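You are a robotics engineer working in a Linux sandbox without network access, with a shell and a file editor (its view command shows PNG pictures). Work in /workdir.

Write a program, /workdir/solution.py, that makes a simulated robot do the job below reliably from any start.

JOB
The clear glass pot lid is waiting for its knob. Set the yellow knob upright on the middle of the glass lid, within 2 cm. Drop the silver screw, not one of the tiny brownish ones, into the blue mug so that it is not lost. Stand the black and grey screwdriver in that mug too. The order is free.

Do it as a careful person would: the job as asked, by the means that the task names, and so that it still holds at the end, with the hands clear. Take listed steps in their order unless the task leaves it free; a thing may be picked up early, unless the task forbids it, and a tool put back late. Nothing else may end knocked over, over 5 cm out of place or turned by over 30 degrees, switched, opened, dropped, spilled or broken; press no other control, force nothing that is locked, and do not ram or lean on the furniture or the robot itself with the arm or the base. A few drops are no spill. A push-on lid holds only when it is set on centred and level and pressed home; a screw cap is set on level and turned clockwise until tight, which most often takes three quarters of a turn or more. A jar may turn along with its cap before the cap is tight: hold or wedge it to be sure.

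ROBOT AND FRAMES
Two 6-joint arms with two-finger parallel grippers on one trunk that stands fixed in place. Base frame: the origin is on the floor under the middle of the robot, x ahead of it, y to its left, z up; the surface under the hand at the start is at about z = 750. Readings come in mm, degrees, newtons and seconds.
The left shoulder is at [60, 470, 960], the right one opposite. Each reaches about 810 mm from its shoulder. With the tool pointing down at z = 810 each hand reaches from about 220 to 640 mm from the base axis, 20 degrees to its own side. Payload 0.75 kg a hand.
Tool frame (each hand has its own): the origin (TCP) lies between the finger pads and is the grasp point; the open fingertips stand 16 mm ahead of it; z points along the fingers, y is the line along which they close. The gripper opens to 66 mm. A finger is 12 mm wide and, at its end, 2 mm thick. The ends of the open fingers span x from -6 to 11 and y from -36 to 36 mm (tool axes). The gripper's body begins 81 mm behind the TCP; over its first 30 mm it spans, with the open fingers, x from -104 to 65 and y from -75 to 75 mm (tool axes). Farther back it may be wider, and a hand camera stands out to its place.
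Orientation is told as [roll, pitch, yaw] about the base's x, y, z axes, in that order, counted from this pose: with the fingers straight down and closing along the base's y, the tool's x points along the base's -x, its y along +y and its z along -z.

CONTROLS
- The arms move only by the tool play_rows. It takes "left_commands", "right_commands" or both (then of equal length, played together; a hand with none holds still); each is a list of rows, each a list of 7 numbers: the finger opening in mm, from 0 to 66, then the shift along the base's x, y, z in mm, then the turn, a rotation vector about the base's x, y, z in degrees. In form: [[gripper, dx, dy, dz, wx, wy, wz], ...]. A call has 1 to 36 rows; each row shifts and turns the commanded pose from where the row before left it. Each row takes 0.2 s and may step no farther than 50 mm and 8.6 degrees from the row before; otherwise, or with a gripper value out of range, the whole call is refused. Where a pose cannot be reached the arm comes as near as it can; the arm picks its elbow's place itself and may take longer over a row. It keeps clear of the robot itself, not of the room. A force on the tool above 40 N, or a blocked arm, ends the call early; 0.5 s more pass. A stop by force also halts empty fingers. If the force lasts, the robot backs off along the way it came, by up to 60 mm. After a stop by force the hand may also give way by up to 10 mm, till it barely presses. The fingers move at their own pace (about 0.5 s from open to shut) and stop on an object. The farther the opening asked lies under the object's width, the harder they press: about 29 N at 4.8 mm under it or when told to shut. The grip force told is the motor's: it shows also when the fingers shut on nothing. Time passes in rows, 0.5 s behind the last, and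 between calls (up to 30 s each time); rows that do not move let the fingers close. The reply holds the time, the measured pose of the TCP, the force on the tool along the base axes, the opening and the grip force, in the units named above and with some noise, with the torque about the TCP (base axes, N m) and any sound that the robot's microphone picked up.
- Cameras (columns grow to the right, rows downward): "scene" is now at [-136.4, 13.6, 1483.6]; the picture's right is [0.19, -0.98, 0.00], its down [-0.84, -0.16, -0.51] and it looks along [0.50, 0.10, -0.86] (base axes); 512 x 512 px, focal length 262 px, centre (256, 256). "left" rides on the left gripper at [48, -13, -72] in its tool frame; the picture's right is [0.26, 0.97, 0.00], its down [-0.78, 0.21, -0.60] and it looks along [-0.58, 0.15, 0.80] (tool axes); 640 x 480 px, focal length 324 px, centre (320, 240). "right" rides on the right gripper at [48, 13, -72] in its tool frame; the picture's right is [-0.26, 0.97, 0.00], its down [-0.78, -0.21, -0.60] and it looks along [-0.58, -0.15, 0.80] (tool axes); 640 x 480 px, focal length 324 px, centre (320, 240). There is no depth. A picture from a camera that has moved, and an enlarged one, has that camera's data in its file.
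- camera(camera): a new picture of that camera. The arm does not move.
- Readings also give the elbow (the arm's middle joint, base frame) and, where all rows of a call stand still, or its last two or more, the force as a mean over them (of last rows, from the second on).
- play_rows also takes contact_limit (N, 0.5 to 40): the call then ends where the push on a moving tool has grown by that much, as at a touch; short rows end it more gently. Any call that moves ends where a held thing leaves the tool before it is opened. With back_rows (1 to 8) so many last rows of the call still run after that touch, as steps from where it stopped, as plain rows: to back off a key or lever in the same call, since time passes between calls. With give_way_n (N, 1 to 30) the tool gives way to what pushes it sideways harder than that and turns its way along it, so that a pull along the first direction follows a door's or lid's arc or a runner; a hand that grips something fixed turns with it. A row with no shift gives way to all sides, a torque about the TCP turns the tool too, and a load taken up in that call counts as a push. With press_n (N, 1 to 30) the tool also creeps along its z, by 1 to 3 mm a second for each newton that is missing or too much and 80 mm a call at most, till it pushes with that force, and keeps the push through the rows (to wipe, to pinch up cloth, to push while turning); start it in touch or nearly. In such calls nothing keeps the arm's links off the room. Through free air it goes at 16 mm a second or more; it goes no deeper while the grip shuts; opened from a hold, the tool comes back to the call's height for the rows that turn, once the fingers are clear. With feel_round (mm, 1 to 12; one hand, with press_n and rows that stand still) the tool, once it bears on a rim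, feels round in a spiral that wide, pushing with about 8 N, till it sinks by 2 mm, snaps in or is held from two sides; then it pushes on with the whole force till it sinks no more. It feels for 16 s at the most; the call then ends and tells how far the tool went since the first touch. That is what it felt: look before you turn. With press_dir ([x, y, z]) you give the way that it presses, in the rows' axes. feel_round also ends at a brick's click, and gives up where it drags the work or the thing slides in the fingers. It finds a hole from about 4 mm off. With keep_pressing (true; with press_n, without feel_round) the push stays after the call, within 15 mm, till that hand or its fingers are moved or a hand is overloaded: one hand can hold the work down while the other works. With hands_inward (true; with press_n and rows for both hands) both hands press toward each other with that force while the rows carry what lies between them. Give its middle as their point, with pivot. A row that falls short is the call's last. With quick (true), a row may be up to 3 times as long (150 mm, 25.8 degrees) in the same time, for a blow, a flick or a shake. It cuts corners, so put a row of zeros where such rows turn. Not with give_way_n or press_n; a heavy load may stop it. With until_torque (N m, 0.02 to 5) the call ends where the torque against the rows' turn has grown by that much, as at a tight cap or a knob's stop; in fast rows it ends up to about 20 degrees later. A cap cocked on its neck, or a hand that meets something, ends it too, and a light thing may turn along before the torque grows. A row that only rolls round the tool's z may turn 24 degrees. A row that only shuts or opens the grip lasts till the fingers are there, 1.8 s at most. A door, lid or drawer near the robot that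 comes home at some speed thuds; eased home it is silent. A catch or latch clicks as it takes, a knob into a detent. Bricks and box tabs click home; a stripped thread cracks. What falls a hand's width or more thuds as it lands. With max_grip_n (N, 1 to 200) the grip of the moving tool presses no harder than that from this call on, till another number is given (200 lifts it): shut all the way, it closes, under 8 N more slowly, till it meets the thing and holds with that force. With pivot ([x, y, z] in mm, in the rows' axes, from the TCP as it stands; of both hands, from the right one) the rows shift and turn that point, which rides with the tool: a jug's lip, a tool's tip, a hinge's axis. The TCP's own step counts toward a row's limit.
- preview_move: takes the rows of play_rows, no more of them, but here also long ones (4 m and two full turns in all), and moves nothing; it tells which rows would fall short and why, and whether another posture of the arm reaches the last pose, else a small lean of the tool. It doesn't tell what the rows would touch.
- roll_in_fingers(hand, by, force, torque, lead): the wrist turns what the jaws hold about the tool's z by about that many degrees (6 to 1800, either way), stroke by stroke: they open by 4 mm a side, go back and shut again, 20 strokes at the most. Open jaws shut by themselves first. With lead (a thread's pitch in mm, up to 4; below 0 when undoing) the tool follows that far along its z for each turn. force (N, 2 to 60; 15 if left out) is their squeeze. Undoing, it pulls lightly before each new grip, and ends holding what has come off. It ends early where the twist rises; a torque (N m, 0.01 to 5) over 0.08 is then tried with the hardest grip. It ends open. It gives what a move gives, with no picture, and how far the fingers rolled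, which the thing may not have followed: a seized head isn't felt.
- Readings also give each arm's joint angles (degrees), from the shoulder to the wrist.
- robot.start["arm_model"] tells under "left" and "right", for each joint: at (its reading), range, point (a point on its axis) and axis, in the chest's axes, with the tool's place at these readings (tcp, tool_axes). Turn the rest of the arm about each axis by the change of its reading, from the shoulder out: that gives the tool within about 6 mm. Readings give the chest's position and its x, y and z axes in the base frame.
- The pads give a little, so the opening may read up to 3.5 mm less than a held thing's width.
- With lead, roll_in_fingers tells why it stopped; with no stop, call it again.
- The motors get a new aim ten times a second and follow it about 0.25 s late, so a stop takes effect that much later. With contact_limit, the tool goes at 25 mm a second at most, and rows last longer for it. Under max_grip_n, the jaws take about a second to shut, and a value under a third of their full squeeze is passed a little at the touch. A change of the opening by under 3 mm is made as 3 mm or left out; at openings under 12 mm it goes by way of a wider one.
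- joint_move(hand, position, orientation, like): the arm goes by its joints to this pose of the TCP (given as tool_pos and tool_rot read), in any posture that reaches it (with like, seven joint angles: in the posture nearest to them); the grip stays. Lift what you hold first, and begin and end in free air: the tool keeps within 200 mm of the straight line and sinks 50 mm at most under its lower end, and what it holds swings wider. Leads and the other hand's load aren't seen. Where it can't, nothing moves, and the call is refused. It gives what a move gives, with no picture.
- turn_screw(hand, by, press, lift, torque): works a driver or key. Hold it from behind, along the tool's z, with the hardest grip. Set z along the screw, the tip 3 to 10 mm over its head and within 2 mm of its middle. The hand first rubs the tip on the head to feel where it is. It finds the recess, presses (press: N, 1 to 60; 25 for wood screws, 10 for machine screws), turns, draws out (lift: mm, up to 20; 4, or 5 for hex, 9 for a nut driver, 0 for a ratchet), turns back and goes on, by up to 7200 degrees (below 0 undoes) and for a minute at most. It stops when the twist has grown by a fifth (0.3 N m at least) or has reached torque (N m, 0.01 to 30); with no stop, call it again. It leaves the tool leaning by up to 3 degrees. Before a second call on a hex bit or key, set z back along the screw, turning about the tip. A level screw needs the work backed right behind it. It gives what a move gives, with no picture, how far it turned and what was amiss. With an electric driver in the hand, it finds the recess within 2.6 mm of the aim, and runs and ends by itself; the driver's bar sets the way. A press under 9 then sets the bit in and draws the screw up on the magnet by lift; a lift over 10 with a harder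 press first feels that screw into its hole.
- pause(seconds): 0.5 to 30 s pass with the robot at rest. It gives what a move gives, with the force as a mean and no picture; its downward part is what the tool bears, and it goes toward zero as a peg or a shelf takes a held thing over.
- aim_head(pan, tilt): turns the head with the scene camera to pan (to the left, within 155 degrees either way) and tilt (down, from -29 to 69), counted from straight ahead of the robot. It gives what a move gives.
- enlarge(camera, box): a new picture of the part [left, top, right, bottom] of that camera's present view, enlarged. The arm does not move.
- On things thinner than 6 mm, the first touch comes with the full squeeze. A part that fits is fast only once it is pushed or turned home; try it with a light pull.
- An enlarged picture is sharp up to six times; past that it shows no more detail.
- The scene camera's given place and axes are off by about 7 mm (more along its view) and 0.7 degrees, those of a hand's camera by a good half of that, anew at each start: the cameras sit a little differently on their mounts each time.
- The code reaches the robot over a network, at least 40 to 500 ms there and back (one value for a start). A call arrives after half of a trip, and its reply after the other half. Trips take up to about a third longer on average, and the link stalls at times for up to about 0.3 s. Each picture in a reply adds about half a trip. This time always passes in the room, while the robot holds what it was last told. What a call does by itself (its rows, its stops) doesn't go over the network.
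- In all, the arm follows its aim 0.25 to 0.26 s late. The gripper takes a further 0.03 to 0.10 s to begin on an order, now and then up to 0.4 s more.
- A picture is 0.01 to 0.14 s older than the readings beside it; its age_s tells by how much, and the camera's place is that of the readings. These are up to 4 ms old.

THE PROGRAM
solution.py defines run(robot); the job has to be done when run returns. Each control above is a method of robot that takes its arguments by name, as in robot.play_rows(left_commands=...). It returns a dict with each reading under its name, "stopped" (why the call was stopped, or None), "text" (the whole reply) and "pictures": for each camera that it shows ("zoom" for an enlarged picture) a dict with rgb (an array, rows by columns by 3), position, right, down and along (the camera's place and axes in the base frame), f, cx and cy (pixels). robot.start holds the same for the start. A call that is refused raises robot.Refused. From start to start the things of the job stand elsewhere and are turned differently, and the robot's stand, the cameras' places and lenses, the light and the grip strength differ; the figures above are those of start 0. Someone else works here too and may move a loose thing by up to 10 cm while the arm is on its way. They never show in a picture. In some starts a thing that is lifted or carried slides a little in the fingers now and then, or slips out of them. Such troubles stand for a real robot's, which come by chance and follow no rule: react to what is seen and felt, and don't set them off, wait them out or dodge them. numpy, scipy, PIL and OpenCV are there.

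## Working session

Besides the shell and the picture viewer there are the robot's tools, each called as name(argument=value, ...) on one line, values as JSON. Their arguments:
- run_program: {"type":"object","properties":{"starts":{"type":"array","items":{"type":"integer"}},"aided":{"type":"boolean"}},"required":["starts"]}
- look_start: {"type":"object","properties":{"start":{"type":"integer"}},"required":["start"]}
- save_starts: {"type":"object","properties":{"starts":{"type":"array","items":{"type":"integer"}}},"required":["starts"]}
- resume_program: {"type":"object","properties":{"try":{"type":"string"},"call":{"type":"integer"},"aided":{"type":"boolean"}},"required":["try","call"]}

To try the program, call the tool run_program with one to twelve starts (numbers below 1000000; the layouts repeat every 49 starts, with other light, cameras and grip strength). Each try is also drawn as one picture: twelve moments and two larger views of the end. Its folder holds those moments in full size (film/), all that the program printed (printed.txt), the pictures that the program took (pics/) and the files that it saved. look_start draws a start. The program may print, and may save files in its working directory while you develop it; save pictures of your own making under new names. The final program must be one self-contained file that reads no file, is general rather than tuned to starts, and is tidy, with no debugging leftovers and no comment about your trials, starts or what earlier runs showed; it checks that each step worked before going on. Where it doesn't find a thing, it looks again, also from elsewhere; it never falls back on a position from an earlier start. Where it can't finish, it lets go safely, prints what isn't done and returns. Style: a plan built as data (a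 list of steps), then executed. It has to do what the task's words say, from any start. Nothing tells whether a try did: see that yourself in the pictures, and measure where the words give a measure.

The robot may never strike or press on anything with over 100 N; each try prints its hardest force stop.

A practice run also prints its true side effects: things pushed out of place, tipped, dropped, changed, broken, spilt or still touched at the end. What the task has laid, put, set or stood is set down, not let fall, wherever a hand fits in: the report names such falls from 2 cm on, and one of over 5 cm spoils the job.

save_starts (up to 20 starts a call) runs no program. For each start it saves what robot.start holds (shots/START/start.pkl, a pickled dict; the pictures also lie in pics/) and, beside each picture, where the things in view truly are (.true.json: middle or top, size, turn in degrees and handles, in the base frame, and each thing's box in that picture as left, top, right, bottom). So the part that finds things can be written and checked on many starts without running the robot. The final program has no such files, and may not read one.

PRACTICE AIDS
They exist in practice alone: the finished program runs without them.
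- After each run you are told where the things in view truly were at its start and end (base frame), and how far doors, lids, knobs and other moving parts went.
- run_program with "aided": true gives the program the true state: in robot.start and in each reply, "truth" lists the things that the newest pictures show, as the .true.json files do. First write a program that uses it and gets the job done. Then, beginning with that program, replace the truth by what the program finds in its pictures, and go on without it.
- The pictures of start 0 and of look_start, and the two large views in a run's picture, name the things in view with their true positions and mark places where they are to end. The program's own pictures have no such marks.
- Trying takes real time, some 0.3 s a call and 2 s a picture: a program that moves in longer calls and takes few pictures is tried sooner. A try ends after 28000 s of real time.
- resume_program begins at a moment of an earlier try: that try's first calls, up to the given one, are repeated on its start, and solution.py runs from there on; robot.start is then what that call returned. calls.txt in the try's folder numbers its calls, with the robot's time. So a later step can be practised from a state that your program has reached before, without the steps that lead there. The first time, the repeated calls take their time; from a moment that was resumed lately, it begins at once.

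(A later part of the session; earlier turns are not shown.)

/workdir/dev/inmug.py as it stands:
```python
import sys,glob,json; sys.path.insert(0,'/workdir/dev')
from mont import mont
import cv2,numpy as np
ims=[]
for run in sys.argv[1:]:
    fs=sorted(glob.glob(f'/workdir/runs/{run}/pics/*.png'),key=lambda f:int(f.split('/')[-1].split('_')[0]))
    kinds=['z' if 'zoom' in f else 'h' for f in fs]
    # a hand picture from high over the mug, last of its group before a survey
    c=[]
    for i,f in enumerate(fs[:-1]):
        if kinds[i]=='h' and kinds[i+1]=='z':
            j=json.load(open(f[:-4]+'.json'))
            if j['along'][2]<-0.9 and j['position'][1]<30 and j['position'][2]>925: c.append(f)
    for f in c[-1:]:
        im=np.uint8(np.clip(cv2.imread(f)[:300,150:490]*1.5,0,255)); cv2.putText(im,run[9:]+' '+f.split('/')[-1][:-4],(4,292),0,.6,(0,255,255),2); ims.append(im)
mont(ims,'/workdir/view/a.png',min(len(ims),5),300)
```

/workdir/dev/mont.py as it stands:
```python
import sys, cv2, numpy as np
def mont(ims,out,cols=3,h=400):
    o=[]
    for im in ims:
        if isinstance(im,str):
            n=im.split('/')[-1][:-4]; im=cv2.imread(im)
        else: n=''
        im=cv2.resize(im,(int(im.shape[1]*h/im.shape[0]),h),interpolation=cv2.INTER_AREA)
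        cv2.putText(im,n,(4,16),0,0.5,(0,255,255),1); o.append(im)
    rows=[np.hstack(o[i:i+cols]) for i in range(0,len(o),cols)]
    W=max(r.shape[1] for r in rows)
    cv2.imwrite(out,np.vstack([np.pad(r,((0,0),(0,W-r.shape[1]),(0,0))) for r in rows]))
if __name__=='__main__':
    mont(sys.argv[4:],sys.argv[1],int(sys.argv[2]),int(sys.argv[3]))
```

```bash
cd /workdir && python3 dev/inmug.py 062_start3025 062_start3026 062_start3029 062_start3030 062_start3031 062_start3033; grep -n "not both in view" solution.py; ls runs/062_start3026/pics | grep png | wc -l; sed -n 1,5p runs/062_start3026/calls.txt
```

```text
1351:            raise Trouble("the screwdriver and the mug are not both in view")
120
1 1.2 s aim_head
2 1.2 s camera
3 2.1 s joint_move
4 5.7 s play_rows
5 6.5 s joint_move
```

View /workdir/view/a.png

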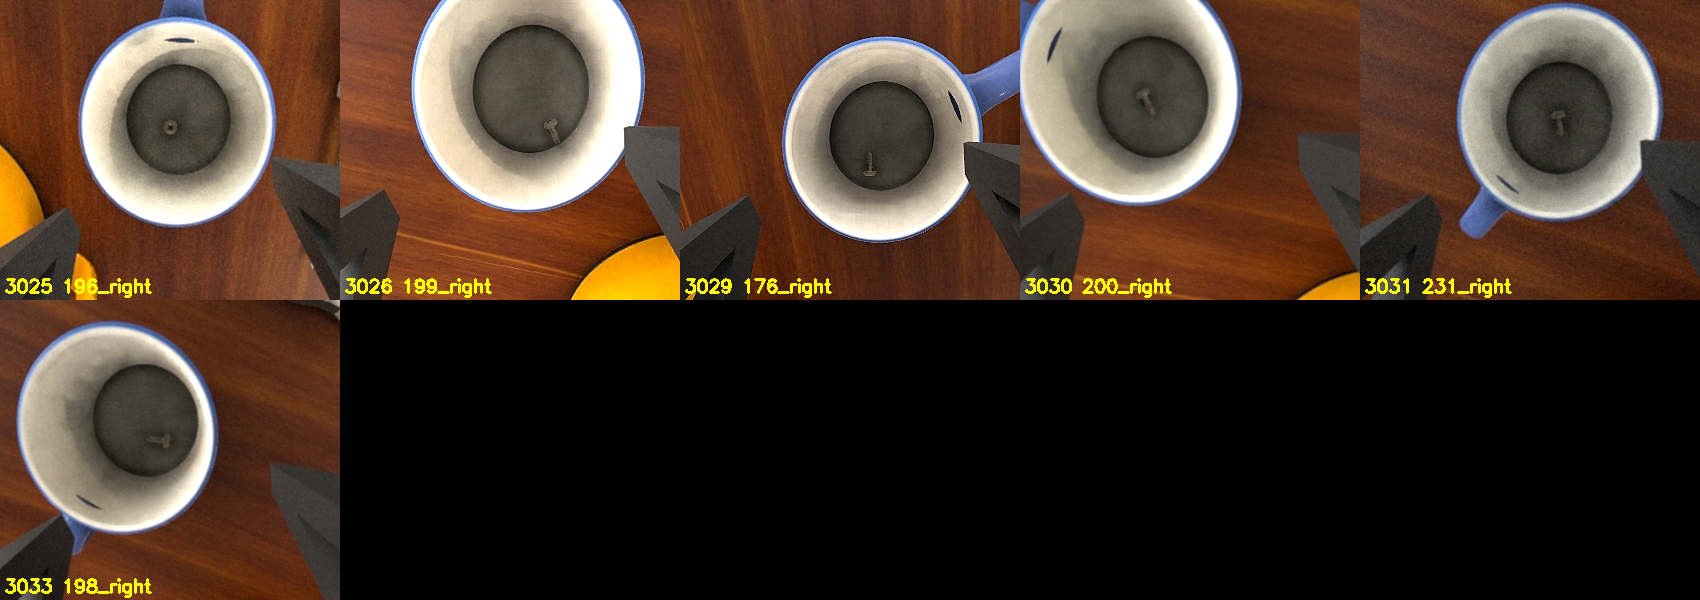

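View /workdir/runs/062_start3026/film.png

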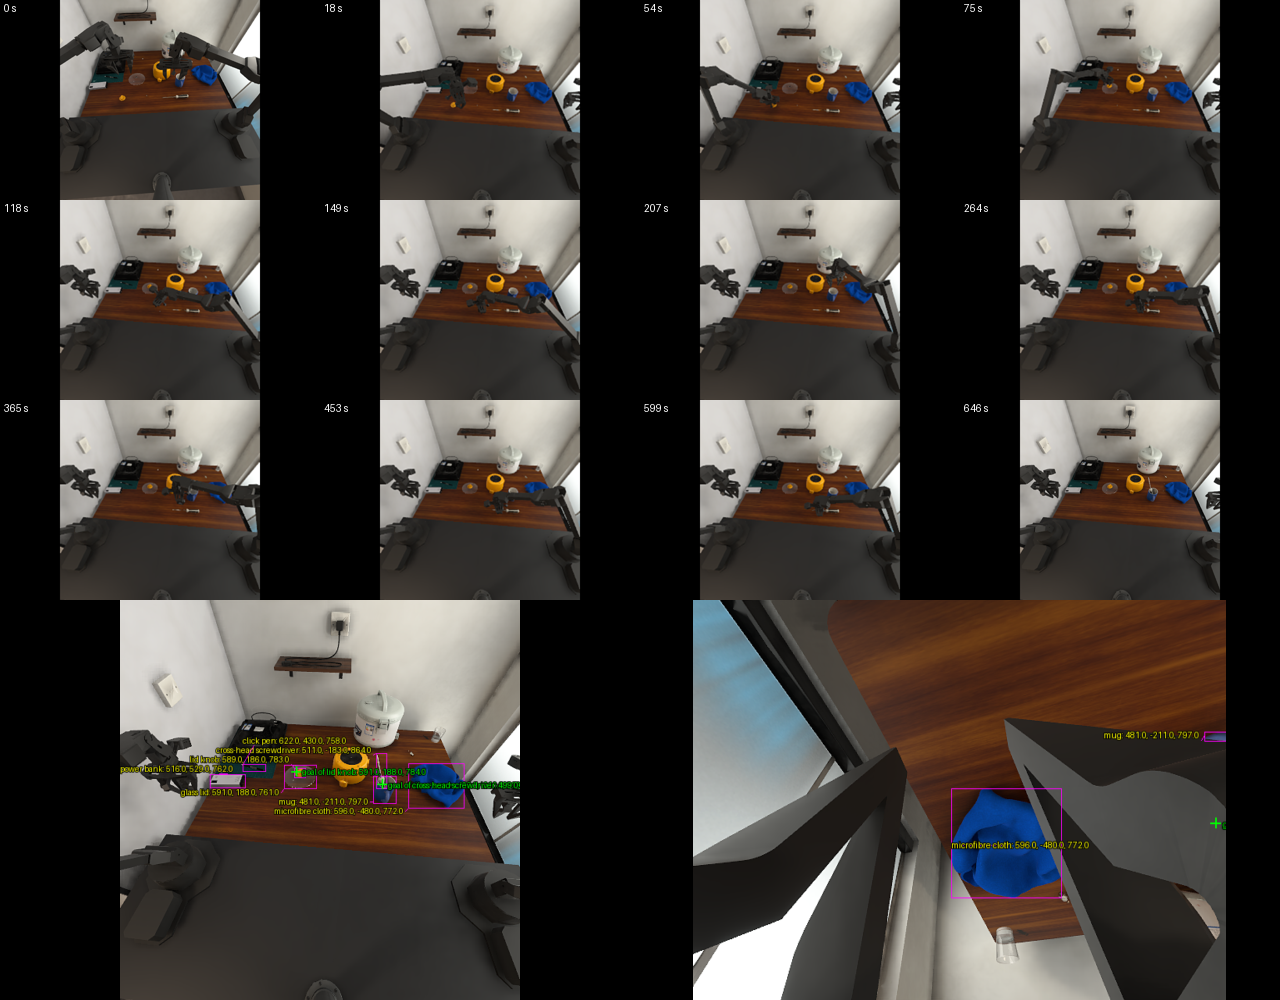

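```bash
cd /workdir && sed -n 1195,1421p solution.py
```

```text
    return min((np.array([x, y, TABLE + TIP]) for x in range(240, 460, 20) for y in range(-100, 101, 20)), key=cost)


def relay_screw(job, giver, taker, room):
    """Lay the screw down where the other hand can take it."""
    spot = relay_spot(giver, taker, room)

    def cost(angles):
        return leaning(angles) + room.crowding(spot, tool_frame(*angles), 30)

    rot = tool_frame(*chosen(job.choose(giver, spot, product(YAWS, [0, 8, 16], [0]), cost, SEEN), "other hand"))
    giver.travel(at_height(spot, RELAY_CARRY), rot)
    job.lay_down(spot + 2 * UP, rot)
    job.survey()


def pick_screw(job):
    """Take the screw with a hand that reaches the mug; the other hand brings it nearer if need be."""
    for _ in range(4):
        mug = job.locate(find_mug, "mug")
        takers = [arm for arm in job.arms if over_mug(job, arm, mug, SURVEYED)]
        if not takers:
            raise Trouble("the mug is out of reach")
        screw = job.locate(partial(find_screw, doubted=job.doubted_spots), "silver screw", find_screw_closely)
        room = job.room((screw.point, 14))
        grasps = {arm: grasp for arm in job.arms if (grasp := screw_grasp(job, arm, screw, room, SURVEYED))}
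        if not grasps:
            job.doubted_spots.append(screw.point)
            continue
        arm = min(grasps, key=lambda arm: grasps[arm][0] + 25 * (arm not in takers))
        pinch_screw(job, arm, screw, grasps[arm][1], room, mug, SCREW_LOOK if arm in takers else RELAY_CARRY)
        if arm in takers:
            return
        relay_screw(job, arm, takers[0], room)
    raise Trouble("the screw could not be brought within reach of the mug")


def drop_screw(job):
    arm, mug = job.load.arm, job.load.target
    for slack, height in ((SURVEYED, MUG_TOP + 90), (SEEN, MUG_TOP + 45)):
        angles = chosen(over_mug(job, arm, mug, slack), "mug")
        mug = job.home_in(arm, find_mug, "mug", mug, angles, [height])
    rot = tool_frame(*angles)
    along = rot[:, 2] / -rot[2, 2]
    outside = pinching(mug.point - 16 * along, rot)
    arm.go(outside, rot, within=3)
    arm.go(pinching(mug.point + (MUG_TOP - INTO_MUG) * along, rot), rot, pace=12)
    job.release(arm.width + 9)
    arm.go(outside, rot, pace=15)


def views_into(job, mug):
    """Pictures of the mug's floor from a hand, from one side after another, each with the mug as it shows there."""
    arm = job.nearest_arm(mug.point)
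    arm.grip, azimuth = WIDE, bearing(mug.point - arm.chain.shoulder)
    for yaw in azimuth + np.array([0, 70, 140, -70, -140]):
        frames = [tool_frame(yaw, pitch) for pitch in (-15, -25, -35)]
        poses = [(at_height(mug.point - rot @ CAMERA, MUG_TOP + 50), rot) for rot in frames]
        pose = next((pose for pose in poses if arm.chain.posture(*pose) is not None), None)
        if pose:
            arm.travel(*pose)
            picture = job.eyes.hand(arm)
            if (seen := find_mug(picture, mug.point, 100)) and seen.score > 0.45:
                mug = seen
                yield picture, mug


def screw_is_in_mug(job):
    return any(speck_in_mug(*view) > 0.14 for view in views_into(job, job.locate(find_mug, "mug")))


# ---------------------------------------------------------------- the screwdriver

DRIVER_LEAN = 8.0
DRIVER_CARRY = TABLE + 235      # even a handle that sags in the fingers clears the mug from here
DRIVER_REACH = 620, 750         # how far from a shoulder the mug may stand: with ease, and at the most


def driver_grasp(job, arm, driver, room, slack):
    """The handle lies on the camera's side of the fingers, and they lean toward it where they can.

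    A wrist that is twisted far round may not be able to turn the screwdriver upright afterwards."""
    point = at_height(driver.point, TABLE + 3)
    azimuth = bearing(point - arm.chain.shoulder)

    def cost(angles):
        rot = tool_frame(*angles)
        askew = (angles[0] - bearing(driver.axis)) / 4
        twist = 25 * ramp(abs(wrapped(angles[0] - azimuth)), 100, 170)
        return leaning(np.add(angles, [0, 20, 0])) + askew ** 2 + twist + room.crowding(pinching(point, rot), rot, 30)

    choices = product(bearing(driver.axis) + np.array([-14, 0, 14]), range(-20, 11, 5), range(-30, 31, 10))
    return job.choose(arm, point + TIP * UP, choices, cost, slack)


def pick_driver(job):
    mug, surveyed = job.locate(find_mug, "mug"), job.locate(find_driver, "screwdriver")
    room = job.room(*[(surveyed.point + along * surveyed.axis, 12) for along in range(-24, 80, 12)])
    stretch = {arm: ramp(flat_distance(arm.chain.shoulder, mug.point), *DRIVER_REACH) for arm in job.arms}
    grasps = {arm: grasp for arm in job.arms
              if stretch[arm] < 1 and (grasp := driver_grasp(job, arm, surveyed, room, SURVEYED))}
    if not grasps:
        raise Trouble("no hand reaches both the screwdriver and the mug")
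    arm = min(grasps, key=lambda arm: grasps[arm][0] + 30 * stretch[arm])
    arm.grip = WIDE
    driver = job.home_in(arm, find_driver, "screwdriver", surveyed, grasps[arm][1], [TRAVEL])
    if driver.axis @ surveyed.axis < np.cos(np.radians(20)):
        raise Trouble("the screwdriver has been turned")
    room.align(surveyed, driver)
    angles = chosen(driver_grasp(job, arm, driver, room, SEEN), "screwdriver")
    rot, arm.grip = tool_frame(*angles), 30
    driver = job.home_in(arm, find_driver, "screwdriver", driver, angles, [TABLE + 120, TABLE + 62])
    pos = along_fingers(driver.point - PINCH[0] * rot[:, 0], rot, standing_height(rot, arm.grip))
    arm.go(pos + 22 * UP, rot, within=3)
    arm.go(pos + 9 * UP, rot, pace=10, within=2)
    arm.touch_down(36)
    arm.bear_down()
    job.take(arm, "screwdriver", driver, mug, (1.5, 12), angles, DRIVER_CARRY)


def upright_frame(job, arm, hover):
    """The hand's yaw and frame that hold the screwdriver handle down, leaning a little away from the hand.

    The hand comes from the side: that keeps its wrist from straightening and the head camera's view free."""
    azimuth, view = bearing(hover - arm.chain.shoulder), bearing(hover - job.picture.position)
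    options = []
    for yaw in azimuth + np.arange(-60, 61, 10):
        rot = tool_frame(yaw, 90 - DRIVER_LEAN + job.load.angles[1])
        track = [arm.joints]
        for pos in (hover, at_height(hover, MUG_FLOOR + BUTT), hover - 80 * rot[:, 2]):
            leg = track and arm.chain.line(track[-1], pos, rot, 30)
            track = leg and track + leg
        if track and all(map(arm.chain.allows, track)):
            straightest = min(abs(joints[4]) for joints in track)
            cost = 8 * ramp(straightest, 35, 10) ** 2 + ((abs(wrapped(yaw - view)) - 80) / 25) ** 2
            options.append((cost + ((yaw - azimuth) / 60) ** 2, yaw, rot))
    if not options:
        raise Trouble("the hand cannot turn the screwdriver upright over the mug")
    return min(options)[1:]


def stand_driver(job):
    arm, mug, load = job.load.arm, job.load.target, job.load
    axis = tool_frame(*load.angles).T @ heading(load.angles[0])
    hover = at_height(mug.point, MUG_TOP + BUTT + 28)
    yaw, rot = upright_frame(job, arm, hover)
    wanted = turn(DRIVER_LEAN * heading(yaw + 90)) @ UP
    arm.go(hover - rot @ load.offset + BUTT * at_height(wanted, 0), rot, pace=22)
    for _ in range(6):
        job.check_load()
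        picture = job.eyes.head(mug.point + 75 * UP, 90)
        grip = arm.pos + arm.rot @ load.offset
        driver = find_held_driver(picture, job.picture, grip, arm.rot @ axis, arm.rot[:, 1])
        mug = find_mug(picture, mug.point, 150)
        if not driver or not mug:
            raise Trouble("the screwdriver and the mug are not both in view")
        butt = driver.point - BUTT * driver.axis
        miss = at_height(mug.point - 4 * heading(yaw), MUG_TOP + 28) - butt
        swing = np.degrees(np.cross(driver.axis, wanted) @ rot[:, 1])
        if flat_distance(miss, [0, 0]) < 5 and abs(swing) < 9:
            break
        righting = turn(swing * (abs(swing) >= 9) * rot[:, 1])
        held, rot = arm.pos - butt, righting @ rot
        arm.go(butt + miss + righting @ held, rot, within=2.5)
    else:
        raise Trouble("the screwdriver would not line up with the mug")
    resting = arm.pos + (MUG_FLOOR - butt[2]) * UP + at_height(miss, 0)
    arm.go(at_height(resting, arm.pos[2] - 45), rot, pace=10)
    arm.go(resting + 24 * UP, rot, pace=12, within=3)
    job.check_load()
    arm.touch_down(56)
    job.release(36)
    arm.go(arm.pos - 60 * rot[:, 2], pace=10)
    arm.go(at_height(arm.pos - 30 * rot[:, 2], TABLE + 280))


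def driver_stands(job):
    """The screwdriver is gone from the bench, and its handle shows in the mug's mouth."""
    return change_in_mouth(job.first_picture, job.picture) > 0.11 and not find_driver(job.picture, BENCH, BENCH_HALF)


# ---------------------------------------------------------------- the plan

@dataclass
class Step:
    goal: str
    pick: callable
    place: callable
    is_done: callable


KNOB_STEP = Step("the knob stands on the middle of the lid", pick_knob, set_knob, knob_is_set)
PLAN = [
    KNOB_STEP,
    Step("the silver screw is in the mug", pick_screw, drop_screw, screw_is_in_mug),
    Step("the screwdriver stands in the mug", pick_driver, stand_driver, driver_stands),
]
ATTEMPTS = 7


def carry_out(job, step):
    """Try a step until a fresh look shows that it is done."""
    picked = done = False
    for _ in range(ATTEMPTS):
        if done or not job.ready:
            break
        with job.allowing_setbacks():
            step.pick(job)
            picked = True
            step.place(job)
        job.start_afresh()
        with job.allowing_setbacks():
            done = picked and job.ready and step.is_done(job)
        if job.ready and not all(arm.parked for arm in job.arms):
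            job.start_afresh()
    return done


def run(robot):
    job = Job(robot)
    job.start_afresh()
    done = {step.goal: carry_out(job, step) for step in PLAN}
    if job.ready and not knob_is_set(job):
        done[KNOB_STEP.goal] = carry_out(job, KNOB_STEP)
    for goal, reached in done.items():
        print(("Done: " if reached else "NOT done: ") + goal)
```

```bash
cd /workdir && ls runs/062_start3026/pics | grep png | sort -n | tail -75 | tr '\n' ' '; cat dev/mont.py
```

```text
183_right.png 191_zoom.png 192_zoom.png 193_zoom.png 194_zoom.png 195_zoom.png 196_zoom.png 199_right.png 202_zoom.png 203_zoom.png 204_zoom.png 205_zoom.png 206_zoom.png 207_zoom.png 211_right.png 214_right.png 216_right.png 233_zoom.png 254_zoom.png 255_zoom.png 256_zoom.png 257_zoom.png 258_zoom.png 259_zoom.png 262_right.png 266_right.png 268_right.png 284_zoom.png 304_zoom.png 305_zoom.png 306_zoom.png 307_zoom.png 308_zoom.png 309_zoom.png 313_right.png 316_right.png 318_right.png 333_zoom.png 353_zoom.png 354_zoom.png 355_zoom.png 356_zoom.png 357_zoom.png 358_zoom.png 362_right.png 365_right.png 367_right.png 384_zoom.png 404_zoom.png 405_zoom.png 406_zoom.png 407_zoom.png 408_zoom.png 409_zoom.png 413_right.png 416_right.png 418_right.png 436_zoom.png 456_zoom.png 457_zoom.png 458_zoom.png 459_zoom.png 460_zoom.png 461_zoom.png 464_right.png 467_right.png 469_right.png 485_zoom.png 488_zoom.png 509_zoom.png 510_zoom.png 511_zoom.png 512_zoom.png 513_zoom.png 514_zoom.png import sys, cv2, numpy as np
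def mont(ims,out,cols=3,h=400):
    o=[]
    for im in ims:
        if isinstance(im,str):
            n=im.split('/')[-1][:-4]; im=cv2.imread(im)
        else: n=''
        im=cv2.resize(im,(int(im.shape[1]*h/im.shape[0]),h),interpolation=cv2.INTER_AREA)
        cv2.putText(im,n,(4,16),0,0.5,(0,255,255),1); o.append(im)
    rows=[np.hstack(o[i:i+cols]) for i in range(0,len(o),cols)]
    W=max(r.shape[1] for r in rows)
    cv2.imwrite(out,np.vstack([np.pad(r,((0,0),(0,W-r.shape[1]),(0,0))) for r in rows]))
if __name__=='__main__':
    mont(sys.argv[4:],sys.argv[1],int(sys.argv[2]),int(sys.argv[3]))
```

```bash
cd /workdir && P=runs/062_start3026/pics; python3 dev/mont.py view/a.png 4 400 $P/233_zoom.png $P/284_zoom.png $P/333_zoom.png $P/384_zoom.png $P/436_zoom.png $P/485_zoom.png $P/488_zoom.png; grep -n "^def find_held_driver" -A75 solution.py; grep -n "^def find_mug" -A50 solution.py
```

```text
552:def find_held_driver(picture, backdrop, grip, axis, hinge):
553-    """The screwdriver in the fingers, which may have let it swing about the line along which they close.
554-
555-    `backdrop` is the same scene without it: where that is grey too, the change in brightness counts."""
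556-    view, behind = (Overhead(shown, grip, 260, 1.5) for shown in (picture, backdrop))
557-    change = ramp(np.abs(np.log((view.rgb.mean(-1) + 8) / (behind.rgb.mean(-1) + 8))), 0.2, 0.4)
558-    colour = view.grey * np.where(grown(behind.grey > 0.4, 1), change, 1)
559-    axes = [turn(hinge * angle) @ axis for angle in range(-24, 49, 2)]
560-    return view.match(colour, DRIVER, axes, 5, reach=45).if_fits(0.3, 0.5)
561-
562-
563-def speck_in_mug(picture, mug):
564-    """How much brighter the brightest speck on the mug's dark floor is than what surrounds it."""
565-    view = Overhead(picture, at_height(mug.point, MUG_FLOOR + 4), 55, 0.5)
566-    light = blur(np.log(view.rgb.mean(-1) + 8), 1)
567-    view.seen &= np.linalg.norm((picture.cast(view.points, MUG_TOP) - mug.point)[..., :2], axis=-1) < 33
568-    middle = view.match(-light, MUG_BOTTOM, [UP], 2, SCALES, reach=15).point
569-    floor = ~grown(~view.seen, 4) & (view.away(middle) < 30)
570-    around = cv2.dilate(cv2.erode(np.where(floor, light, light.max()), disc(10)), disc(10))
571-    return float(blur((light - around) * floor, 2.5).max())
572-
573-
574-def change_in_mouth(before, after):
575-    """How much the shading in the mug's mouth differs between two surveys; zero unless both show it."""
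576-    shadings = []
577-    for picture in (before, after):
578-        mug = find_mug(picture, BENCH, BENCH_HALF)
579-        if not mug:
580-            return 0.0
581-        view = Overhead(picture, mug.point, 33, 0.5)
582-        shadings.append(blur(np.log(view.rgb.mean(-1) + 8), 2)[disc(66) > 0])
583-    return float(np.std(shadings[1] - shadings[0]))
584-
585-
586-def screw_spots(picture, near, half):
587-    """Small grey patches that lie free on the wood, the most silvery first."""
588-    view = Overhead(picture, at_height(near, TABLE + 7), half, 0.7)
589-    paleness = 1 - view.warmth / np.maximum(view.around(view.warmth, 30), 0.8 * view.wood)
590-    wooden = view.seen & (paleness < 0.25) & (view.yellow < 0.5)
591-    spots = []
592-    for window, patch in view.blobs(paleness > 0.35):
593-        amount = np.minimum(paleness[window][patch], 1).sum() * view.step ** 2
594-        if 8 < amount < 110 and view.blue[window][patch].mean() < 0.1:
595-            ring = grown(patch, 6 / view.step) & ~grown(patch, 2 / view.step)
596-            if wooden[window][ring].mean() > 0.7 and view.seen[window][grown(patch, 2)].all():
597-                spots.append(Find(view.points[window][patch].mean(0), UP, float(amount)))
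598-    return sorted(spots, key=lambda spot: -spot.score)
599-
600-
601-def silvery(view):
602-    """What is paler than the wood next to it or, where glare pales the wood too, lighter or darker."""
603-    light, wood = (view.rgb.mean(-1) + 8) / 263, view.around(view.warmth, 21)
604-    contrast = np.abs(np.log(light / np.maximum(view.around(light, 21), 0.01)))
605-    pale = ramp(view.warmth / np.maximum(wood, 0.15), 0.8, 0.5)
606-    return np.maximum(pale, ramp(contrast, 0.2, 0.5) * ramp(wood, 0.35, 0.2)) * (1 - view.blue)
607-
608-
609-def screw_stances(picture, spot):
610-    """The screw's head from close by, were it standing on its tip, on its head, or lying.
611-
612-    The axis points from the head to the tip."""
613-    lying = [0.986 * axis - 0.167 * UP for axis in level_axes(0, 180, 10)]
614-    views = [Overhead(picture, picture.cast(spot, TABLE + height), 28, 0.25) for height in (13.3, 1.8, 3.8)]
615-    return [view.match(silvery(view), SCREW, axes, 1.5, reach=16) for view, axes in zip(views, ([-UP], [UP], lying))]
616-
617-
618-def find_screw(picture, near, half, doubted=()):
619-    """The silver screw, not at one of the doubted places; the brownish ones make much fainter spots."""
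620-    spots = (spot for spot in screw_spots(picture, near, half) if spot.score > 30)
621-    return next((spot for spot in spots if all(flat_distance(spot.point, place) > 12 for place in doubted)), None)
622-
623-
624-def find_screw_closely(picture, near, half):
625-    """The silver screw by its outline, in a hand camera's picture."""
626-    finds = [find for spot in screw_spots(picture, near, half)[:4] for find in screw_stances(picture, spot.point)
627-             if find.score > max(0.44, 19 / spot.score)]
537:def find_mug(picture, near, half):
538-    """The middle of the mug's mouth: a pale disc edged with blue."""
539-    view = Overhead(picture, at_height(near, MUG_TOP), half, 1.0)
540-    by_blue = ndimage.distance_transform_edt(view.blue < 0.5) < 85
541-    return view.match(view.grey * by_blue, MUG_MOUTH, [UP], 6, SCALES).if_fits(0.5, 0.3)
542-
543-
544-def find_driver(picture, near, half):
545-    """The lying screwdriver, by the place on its shaft where it is gripped; the axis points to its tip."""
546-    wide = Overhead(picture, at_height(near, TABLE + 12), np.add(half, 100), 3.0)
547-    rough = wide.match(wide.grey, DRIVER, level_axes(0, 180, 4), 9)
548-    close = Overhead(picture, rough.point, 160, 1.0)
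549-    return close.match(close.grey, DRIVER, level_axes(bearing(rough.axis), 5, 1), 4, reach=20).if_fits(0.55, 0.4)
550-
551-
552-def find_held_driver(picture, backdrop, grip, axis, hinge):
553-    """The screwdriver in the fingers, which may have let it swing about the line along which they close.
554-
555-    `backdrop` is the same scene without it: where that is grey too, the change in brightness counts."""
556-    view, behind = (Overhead(shown, grip, 260, 1.5) for shown in (picture, backdrop))
557-    change = ramp(np.abs(np.log((view.rgb.mean(-1) + 8) / (behind.rgb.mean(-1) + 8))), 0.2, 0.4)
558-    colour = view.grey * np.where(grown(behind.grey > 0.4, 1), change, 1)
559-    axes = [turn(hinge * angle) @ axis for angle in range(-24, 49, 2)]
560-    return view.match(colour, DRIVER, axes, 5, reach=45).if_fits(0.3, 0.5)
561-
562-
563-def speck_in_mug(picture, mug):
564-    """How much brighter the brightest speck on the mug's dark floor is than what surrounds it."""
565-    view = Overhead(picture, at_height(mug.point, MUG_FLOOR + 4), 55, 0.5)
566-    light = blur(np.log(view.rgb.mean(-1) + 8), 1)
567-    view.seen &= np.linalg.norm((picture.cast(view.points, MUG_TOP) - mug.point)[..., :2], axis=-1) < 33
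568-    middle = view.match(-light, MUG_BOTTOM, [UP], 2, SCALES, reach=15).point
569-    floor = ~grown(~view.seen, 4) & (view.away(middle) < 30)
570-    around = cv2.dilate(cv2.erode(np.where(floor, light, light.max()), disc(10)), disc(10))
571-    return float(blur((light - around) * floor, 2.5).max())
572-
573-
574-def change_in_mouth(before, after):
575-    """How much the shading in the mug's mouth differs between two surveys; zero unless both show it."""
576-    shadings = []
577-    for picture in (before, after):
578-        mug = find_mug(picture, BENCH, BENCH_HALF)
579-        if not mug:
580-            return 0.0
581-        view = Overhead(picture, mug.point, 33, 0.5)
582-        shadings.append(blur(np.log(view.rgb.mean(-1) + 8), 2)[disc(66) > 0])
583-    return float(np.std(shadings[1] - shadings[0]))
584-
585-
586-def screw_spots(picture, near, half):
587-    """Small grey patches that lie free on the wood, the most silvery first."""
```

View /workdir/view/a.png

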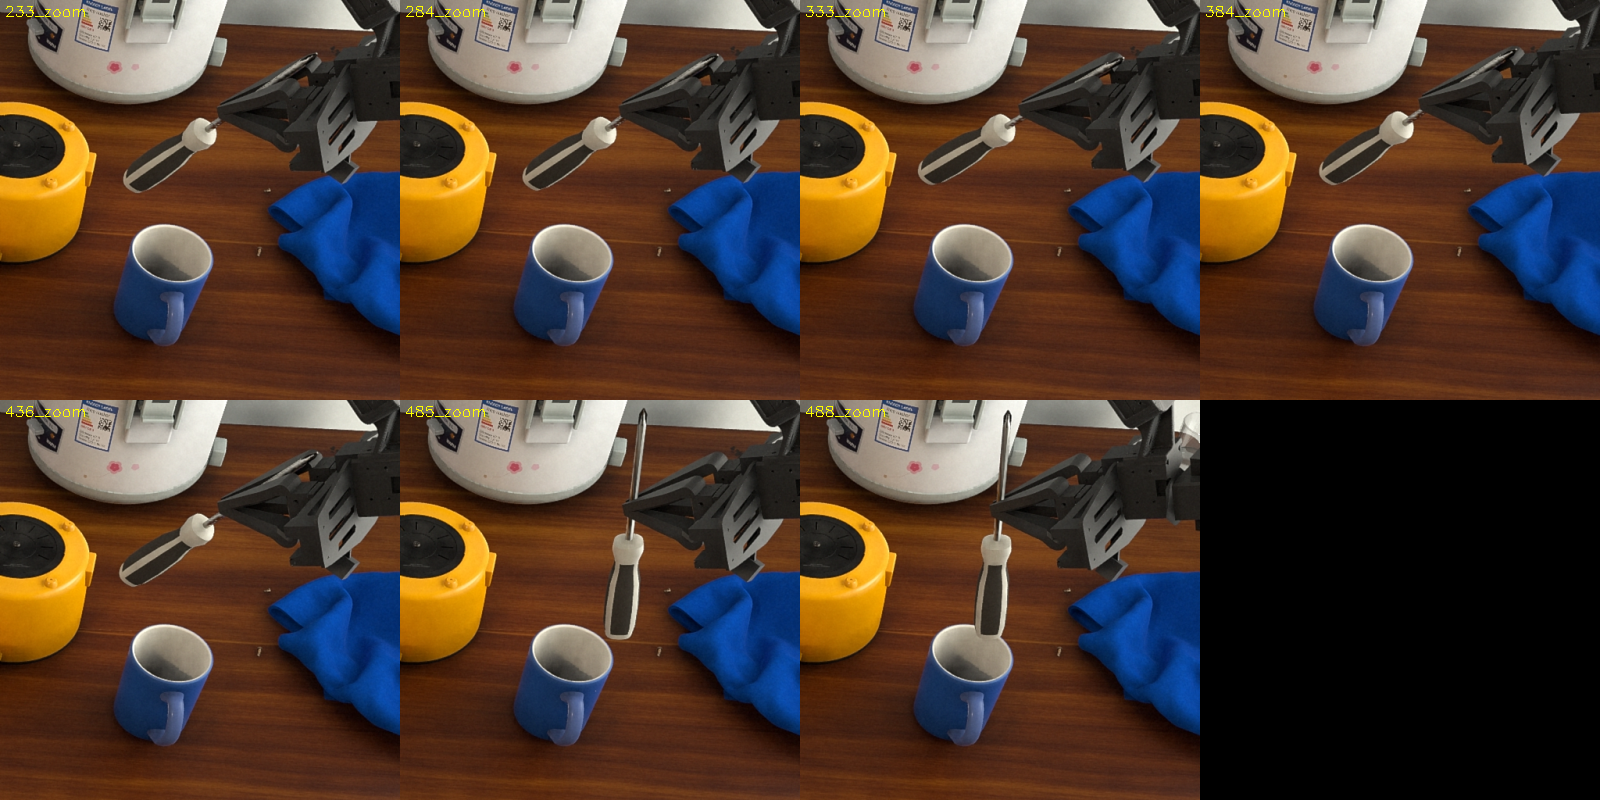

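```bash
cd /workdir && sed -n 1,40p solution.py; grep -n "^DRIVER\|^BUTT\|^MUG_\|^PINCH\|^TIP\|^CAMERA\|^TRAVEL" -A2 solution.py | head -70; grep -n "^class \|^def \|    def " solution.py | sed -n 1,200p | awk -F: '{printf "%s:%s; ", $1, $2}' | sed 's/  */ /g' | cut -c1-6500
```

```text
"""Put the knob on the glass lid, and the silver screw and the screwdriver into the mug.

The head camera surveys the bench, the hand cameras guide the last centimetres, and heights are
found by touch. Lengths are in mm and angles in degrees, in the base frame unless said otherwise.
"""
import re
from contextlib import contextmanager
from dataclasses import dataclass, replace
from functools import partial
from itertools import product

import cv2
import numpy as np
from scipy import ndimage
from scipy.spatial.transform import Rotation

TABLE = 750.0
UP = np.array([0.0, 0.0, 1.0])
FINGERS_DOWN = np.diag([-1.0, 1.0, -1.0])
TIP = 16.0                              # fingertips ahead of the TCP
PINCH = np.array([3.0, 0.0, TIP])       # middle of the fingertips, in tool axes
CAMERA = np.array([48.0, 0.0, -72.0])   # about where the hand's camera sits, in tool axes
WIDE, FULL_SQUEEZE = 66.0, 200.0
TRAVEL = TABLE + 160                    # TCP height that clears everything within reach
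BENCH, BENCH_HALF = np.array([470.0, 60.0, TABLE]), np.array([300.0, 520.0])
DECK_FRONT, DECK_TOP = 176.0, 835.0     # the robot's own deck overhangs the bench


class Trouble(Exception):
    """A step did not work; the plan decides whether to try it again."""


class Gone(Trouble):
    """A close look did not show a thing where it was expected."""


# ---------------------------------------------------------------- geometry

def turn(vector):
    return Rotation.from_rotvec(vector, degrees=True).as_matrix()
20:TIP = 16.0                              # fingertips ahead of the TCP
21:PINCH = np.array([3.0, 0.0, TIP])       # middle of the fingertips, in tool axes
22:CAMERA = np.array([48.0, 0.0, -72.0])   # about where the hand's camera sits, in tool axes
23-WIDE, FULL_SQUEEZE = 66.0, 200.0
24:TRAVEL = TABLE + 160                    # TCP height that clears everything within reach
25-BENCH, BENCH_HALF = np.array([470.0, 60.0, TABLE]), np.array([300.0, 520.0])
26-DECK_FRONT, DECK_TOP = 176.0, 835.0     # the robot's own deck overhangs the bench
--
495:MUG_MOUTH = [(-0.5, 39.5), (0, 39.5)]
496:MUG_BOTTOM = [(-0.5, 33), (0, 33)]
497-SCREW = [(-1.8, 2.4), (-0.3, 3.9), (1.4, 3.9), (1.5, 1.9), (11.5, 1.9), (13.3, 1.1)]
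498:BUTT = 144.0
499:DRIVER = [(along - BUTT, radius) for along, radius in [
500-    (0, 7), (5, 12), (20, 14), (45, 14), (66, 12), (82, 10), (88, 10), (99, 13), (105, 12.5),
501-    (109, 8), (109.1, 2.8), (218, 2.8), (225, 0.8)]]
--
504:MUG_TOP, MUG_FLOOR = TABLE + 95, TABLE + 6
505-
506-
--
1269:DRIVER_LEAN = 8.0
1270:DRIVER_CARRY = TABLE + 235      # even a handle that sags in the fingers clears the mug from here
1271:DRIVER_REACH = 620, 750         # how far from a shoulder the mug may stand: with ease, and at the most
1272-
1273-
29:class Trouble(Exception); 33:class Gone(Trouble); 39:def turn(vector); 43:def turn_vector(matrix); 47:def heading(angle); 51:def bearing(vector); 55:def at_height(point, z); 59:def flat_distance(a, b); 63:def wrapped(angle); 67:def tool_frame(yaw, pitch=0.0, roll=0.0); 74:def eased(count); 78:class Chain; 84: def __init__(self, start, name); 97: def links(self, joints); 107: def pose(self, joints); 110: def solve(self, pos, rot, seed); 123: def posture(self, pos, rot); 138: def line(self, joints, pos, rot, pace); 150: def allows(self, joints); 153: def limited(self, joints); 157:class Arm; 164: def __init__(self, robot, name); 173: def forget_leads(self); 178: def parked(self); 182: def feeling_step(self); 186: def read(self, reply); 196: def command_for(self, joints, way); 203: def anchor(self); 211: def play(self, poses); 230: def follow(self, track, free=True); 253: def may_take(self, postures); 263: def line(self, pos, rot, pace); 269: def travel(self, pos, rot); 275: def take_posture(self, goal); 287: def go(self, pos, rot=None, pace=30.0, within=None); 295: def set_grip(self, opening); 301: def bear_down(self); 307: def pinch(self, squeeze); 312: def rise(self, z); 326: def park(self); 332: def touch_down(self, depth); 346:def ramp(value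, zero, one); 350:def blur(image, sigma); 354:def disc(radius); 358:def grown(mask, radius); 363:class Picture; 375: def of(cls, shot); 379: def in_frame(self, origin, rot); 383: def project(self, points); 387: def on_plane(self, point, normal); 393: def cast(self, points, z); 398: def sample(self, points, image); 405:class Find; 414: def if_fits(self, fit, in_view); 419:class Overhead; 422: def __init__(self, picture, centre, half, step); 440: def away(self, point); 443: def around(self, values, size); 448: def outline(self, profile, axis, point, margin=0); 463: def match(self, colour, profile, axes, softness, scales=(1,), reach=np.inf); 480: def blobs(self, mask); 507:def level_axes(middle, span, step); 511:def find_knob(picture, near, half, foot=TABLE); 529:def find_lid(picture, near, half, scales=SCALES); 537:def find_mug(picture, near, half); 544:def find_driver(picture, near, half); 552:def find_held_driver(picture, backdrop, grip, axis, hinge); 563:def speck_in_mug(picture, mug); 574:def change_in_mouth(before, after); 586:def screw_spots(picture, near, half); 601:def silvery(view); 609:def screw_stances(picture, spot); 618:def find_screw(picture, near, half, doubted=()); 624:def find_screw_closely(picture, near, half); 631:class ScrewFollower; 634: def __init__(self); 637: def __call__(self, picture, near, half=None); 643:def fingertip_corners(view, fingers); 659:def gripper_points(opening); 671:def colour_cast(rgb); 685:def without_cast(rgb, cast); 690:class Eyes; 695: def __init__(self, robot); 703: def head(self, centre, half); 721: def hand(self, arm); 733: def calibrate(self, arm, pictures); 749:class Room; 757: def __init__(self, picture, lid, cleared); 773: def align(self, surveyed, seen); 777: def cells(self, points, shape); 781: def clearance(self, points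); 785: def crowding(self, pos, rot, opening); 804:class Load; 815:class Job; 816: def __init__(self, robot); 827: def allowing_setbacks(self); 836: def survey(self); 846: def sweep(self, arm, height); 855: def locate(self, finder, what, closely=None); 869: def nearest_arm(self, point); 872: def room(self, *cleared); 875: def choose(self, arm, pos, choices, cost, slack, hover=TRAVEL); 893: def home_in(self, arm, finder, what, find, angles, heights, aside=0); 913: def take(self, arm, what, find, target, widths, angles, carried_at, squeeze=FULL_SQUEEZE); 926: def check_load(self); 931: def release(self, opening); 936: def lay_down(self, pos, rot); 946: def put_back(self, as_last_resort); 958: def start_afresh(self); 973:def along_fingers(point, rot, height); 978:def standing_height(rot, opening); 983:def look_from(point, rot, height); 989:def descent(arm, pos, rot, hover); 1000:def pinching(point, rot); 1005:def leaning(angles); 1009:def chosen(choice, what); 1023:def knob_foot(point, lid); 1028:def over_lid(job, arm, lid, room, pitches, held_pitch, slack); 1032: def cost(angles); 1038:def opening_for(knob, angles); 1044:def knob_grasp(job, arm, knob, room, lid_pitch, slack); 1050: def cost(angles); 1061:def pick_knob(job); 1083:def set_knob(job); 1095:def knob_is_set(job); 1110:def over_mug(job, arm, mug, slack); 1116:def screw_grasp(job, arm, screw, room, slack); 1122: def cost(angles); 1131:def straddle_screw(job, arm, screw, follower, rot); 1135: def astride(screw, rot, height); 1139: def look(bench_error); 1168:def pinch_screw(job, arm, surveyed, angles, room, mug, carried_at); 1186:def relay_spot(giver, taker, room); 1188: def cost(spot); 1199:def relay_screw(job, giver, taker, room); 1203: def cost(angles); 1212:def pick_screw(job); 1233:def drop_screw(job); 1247:def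 views_into(job, mug); 1263:def screw_is_in_mug(job); 1274:def driver_grasp(job, arm, driver, room, slack); 1281: def cost(angles); 1291:def pick_driver(job); 1316:def upright_frame(job, arm, hover); 1337:def stand_driver(job); 1372:def driver_stands(job); 1380:class Step; 1396:def carry_out(job, step); 1414:def run(robot); 
```

```bash
cd /workdir && cat dev/lift_test.py; cat dev/trace.py; cat mk.sh; sed -n '185,260p' runs/062_start3026/calls.txt | tr '\n' ';'
```

```text
_res = open('lifts.txt', 'w')
_force = [0]
_rd = Arm.read
def _read(self, reply):
    _rd(self, reply); _force[0] = reply[self.name + '_gripper_force']
Arm.read = _read
def _drv(): t = TRUTH['cross-head screwdriver']; return t
def lift_once(job, shift, pitch, name):
    mug, surveyed = job.locate(find_mug, "mug"), job.locate(find_driver, "screwdriver")
    room = job.room(*[(surveyed.point + along * surveyed.axis, 12) for along in range(-24, 80, 12)])
    arm = job.arms[1]; arm.grip = WIDE
    angles = driver_grasp(job, arm, surveyed, room, SURVEYED)[1]
    driver = job.home_in(arm, find_driver, "screwdriver", surveyed, angles, [TRAVEL])
    room.align(surveyed, driver)
    angles = chosen(driver_grasp(job, arm, driver, room, SEEN), "screwdriver")
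    if pitch is not None: angles = (angles[0], pitch, angles[2])
    rot, arm.grip = tool_frame(*angles), 30
    driver = job.home_in(arm, find_driver, "screwdriver", driver, angles, [TABLE + 62])
    pos = along_fingers(driver.point + shift * driver.axis - PINCH[0] * rot[:, 0], rot, standing_height(rot, arm.grip))
    arm.go(pos + 22 * UP, rot, within=3)
    arm.go(pos + 9 * UP, rot, pace=10, within=2)
    arm.touch_down(36)
    arm.bear_down()
    arm.pinch(FULL_SQUEEZE)
    t = _drv()
    line = f"{name} off{wrapped(angles[0]-bearing(driver.axis)):.0f} p{angles[1]} r{angles[2]} w{arm.width} F{_force[0]:.0f} dz{arm.pos[2]-pos[2]:.0f} dy{arm.pos[1]-t['centre'][1]:.0f} t{t.get('tilt')}"
    job.load = Load(arm, arm.pos, angles, arm.joints, mug, np.zeros(3))
    try:
        arm.go(arm.pos + 25 * UP, pace=8); line += f" -> t{_drv().get('tilt')} w{arm.width}"
        job.load.lifted = arm.joints
        arm.rise(DRIVER_CARRY); line += f" -> t{_drv().get('tilt')} w{arm.width}"
        job.load.lifted = arm.joints
    except Trouble: line += " SLIP"; raise
    finally: _print(line, file=_res, flush=True)
    job.lay_down(job.load.pos, rot)
def _run(robot):
    job = Job(robot); job.start_afresh()
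    for k in range(12):
        job.failed_approaches = []
        try: lift_once(job, *VARIANTS[k % len(VARIANTS)])
        except (Trouble, robot.Refused) as e: print('  ', e); job.start_afresh()
VARIANTS = [(0, None, 'A'), (-12, None, 'B'), (0, 0, 'C')]


import pickle, traceback
np.set_printoptions(precision=1, suppress=True, linewidth=200)
LOG, TRUTH, CALLS, STEPS = [], {}, [0], []
_print, _out = print, open('trace.txt', 'w')
def print(*a, **k):
    k.pop('file', None); _print(*a, **k, file=_out, flush=True)
    if not str(a[0]).startswith((' ','Done')): _print(*a, **k)
class Spy:
    def __init__(self, robot): self._r = robot; self.start = robot.start; self.Refused = robot.Refused; self._note(robot.start)
    def _note(self, r):
        for t in r.get('truth') or []:
            old = TRUTH.get(t['name']); TRUTH[t['name']] = t
            if old and t['name'] != 'tiny screw' and (np.linalg.norm(np.subtract(old['centre'], t['centre'])) > 2.5 or abs(old.get('tilt',0)-t.get('tilt',0)) > 5):
                print(f"      [{CALLS[0]}] true {t['name']} {t['centre']} yaw {t.get('yaw')} tilt {t.get('tilt')}")
    def __getattr__(self, name):
        f = getattr(self._r, name)
        def call(**k):
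            CALLS[0] += 1; r = f(**k); self._note(r)
            if r.get('stopped'): print(f"      [{CALLS[0]}] stopped", r['stopped'][:80], {k: r[k] for k in r if k.endswith(('t_force', 'tool_pos', 'angles'))})
            for key in r:
                if 'out of reach' in key: _print(f"[{CALLS[0]}] SHORT", r[key])
            if 'ound' in r.get('text', ''): print(f"      [{CALLS[0]}]", [l for l in r['text'].splitlines() if 'ound' in l])
            return r
        return call
def _wrap(owner, name, after):
    f = getattr(owner, name) if not isinstance(owner, dict) else owner[name]
    def g(*a, **k):
        r = f(*a, **k); after(r, *a); return r
    owner.__setitem__(name, g) if isinstance(owner, dict) else setattr(owner, name, g)
def _who(): return [f.name for f in traceback.extract_stack() if f.name not in ('g', 'call', '<lambda>', '_who', '_pic')][-3:]
def _pic(p, arm=None):
    ok, jpg = cv2.imencode('.png', np.uint8(p.rgb))
    LOG.append((CALLS[0], _who(), dict(p.__dict__, rgb=jpg, free=np.packbits(p.free)), arm and (arm.name, arm.pos, arm.rot, arm.width), dict(TRUTH)))
_wrap(Eyes, 'head', lambda r, *a: _pic(r))
_wrap(Eyes, 'hand', lambda r, s, arm: _pic(r, arm))
def _show(name):
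    def after(r, *a):
        if _who()[-2] not in ('room', 'find_screw_closely'): print(f"   [{CALLS[0]}] {name}", r and f"{r.point} ax {r.axis} s{r.score:.2f} v{r.in_view:.2f}")
    return after
for _n in ('find_knob', 'find_lid', 'find_mug', 'find_driver', 'find_screw', 'find_screw_closely', 'find_held_driver'): _wrap(globals(), _n, _show(_n))
_wrap(Job, 'choose', lambda r, s, arm, *a: print(f"   choose {arm.name}", r and f'{r[0]:.1f} {np.array(r[1])}'))
_wrap(Arm, 'touch_down', lambda r, arm, *a: print(f"   [{CALLS[0]}] touch {r} {arm.pos} z/lag/F", *STEPS[-7:]) or STEPS.clear())
_wrap(Arm, 'set_grip', lambda r, arm, g: print(f"   [{CALLS[0]}] grip {arm.name} {g:.0f} -> {arm.width} at {arm.pos}"))
_wrap(globals(), 'upright_frame', lambda r, job, arm, h: print(f'   upright yaw {r[0]:.0f} az {bearing(h - arm.chain.shoulder):.0f}'))
_wrap(globals(), 'speck_in_mug', lambda r, *a: print(f'   [{CALLS[0]}] speck {r:.3f}'))
_wrap(globals(), 'change_in_mouth', lambda r, *a: print(f'   [{CALLS[0]}] detail {r:.3f}'))
_wrap(Eyes, 'calibrate', lambda r, s, arm, *a: print(f'   [{CALLS[0]}] mount {arm.name}', s.mount_errors[arm]))
_wrap(ScrewFollower, '__call__', lambda r, s, *a: print(f"   [{CALLS[0]}] follow", r and f"{r.point} ax {r.axis} s{r.score:.2f}", s.evidence.round(2).tolist()))
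_follow = Arm.follow
def _f(self, track, free=True):
    try: _follow(self, track, free)
    finally:
        m = self.chain.pose(track[-1])[0] - self.pos
        if not free: STEPS.append(f'{self.pos[2]:.1f}/{-m[2]:.0f}/{self.force[2]:.0f}')
        if free and np.linalg.norm(m) > 7: print(f'      [{CALLS[0]}] MISS {self.name} {m} at {self.pos} lead {self.lead[1]} {self.lead[-1]}')
Arm.follow = _f
_run = run
def run(robot):
    try: _run(Spy(robot))
    except Exception: print(traceback.format_exc())
    finally: print(' END', {k: (v['centre'], v.get('tilt')) for k, v in TRUTH.items() if k in ('lid knob', 'glass lid', 'silver screw', 'mug', 'cross-head screwdriver')}); pickle.dump(LOG, open('log.pkl', 'wb'))
_wrap(Arm, 'may_take', lambda r, arm, p: r or print(f'      [{CALLS[0]}] refused posture', p[-1]))
_pinch = Arm.pinch
def _p(self, squeeze):
    p0 = self.pos; _pinch(self, squeeze); print('   pinch shift (tool axes)', (self.pos - p0) @ self.rot, 'width', self.width)
Arm.pinch = _p
_ah = at_height
def at_height(p, z):
    r = _ah(p, z)
    if isinstance(z, int) and z == 0 and _who()[-2] == 'straddle_screw': print('   straddle miss', r)
    return r
#!/bin/bash
cd /workdir; cat src/[a-h]_*.py "$@" > solution.py; python3 -m py_compile solution.py && wc -l solution.py
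185 226.2 s play_rows;186 226.3 s camera;187 228.0 s play_rows;188 229.6 s play_rows;189 230.8 s play_rows;190 231.9 s play_rows;191 233.1 s play_rows;192 234.3 s play_rows;193 235.4 s play_rows;194 236.6 s play_rows;195 237.6 s play_rows;196 238.9 s play_rows;197 240.1 s play_rows;198 242.1 s play_rows;199 245.1 s play_rows;200 250.2 s play_rows;201 250.2 s enlarge;202 251.9 s play_rows;203 256.9 s play_rows;204 259.9 s play_rows;205 261.4 s play_rows;206 262.6 s play_rows;207 263.8 s play_rows;208 265.0 s play_rows;209 266.1 s play_rows;210 267.3 s play_rows;211 268.5 s play_rows;212 269.6 s play_rows;213 270.8 s play_rows;214 272.0 s play_rows;215 273.1 s play_rows;216 274.5 s play_rows;217 276.7 s play_rows;218 279.7 s play_rows;219 284.7 s play_rows;220 284.7 s enlarge;221 284.8 s enlarge;222 284.9 s enlarge;223 285.0 s enlarge;224 285.4 s enlarge;225 285.5 s enlarge;226 288.4 s preview_move;227 293.6 s play_rows;228 293.7 s camera;229 294.2 s preview_move;230 295.6 s play_rows;231 295.6 s camera;232 297.8 s play_rows;233 297.9 s camera;234 299.6 s play_rows;235 301.0 s play_rows;236 302.1 s play_rows;237 303.4 s play_rows;238 304.6 s play_rows;239 305.8 s play_rows;240 306.9 s play_rows;241 308.1 s play_rows;242 309.1 s play_rows;243 310.4 s play_rows;244 311.6 s play_rows;245 313.6 s play_rows;246 316.6 s play_rows;247 321.6 s play_rows;248 321.7 s enlarge;249 323.3 s play_rows;250 328.5 s play_rows;251 331.4 s play_rows;252 333.0 s play_rows;253 334.2 s play_rows;254 335.4 s play_rows;255 336.6 s play_rows;256 337.7 s play_rows;257 338.9 s play_rows;258 340.1 s play_rows;259 341.2 s play_rows;260 342.4 s play_rows;
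```

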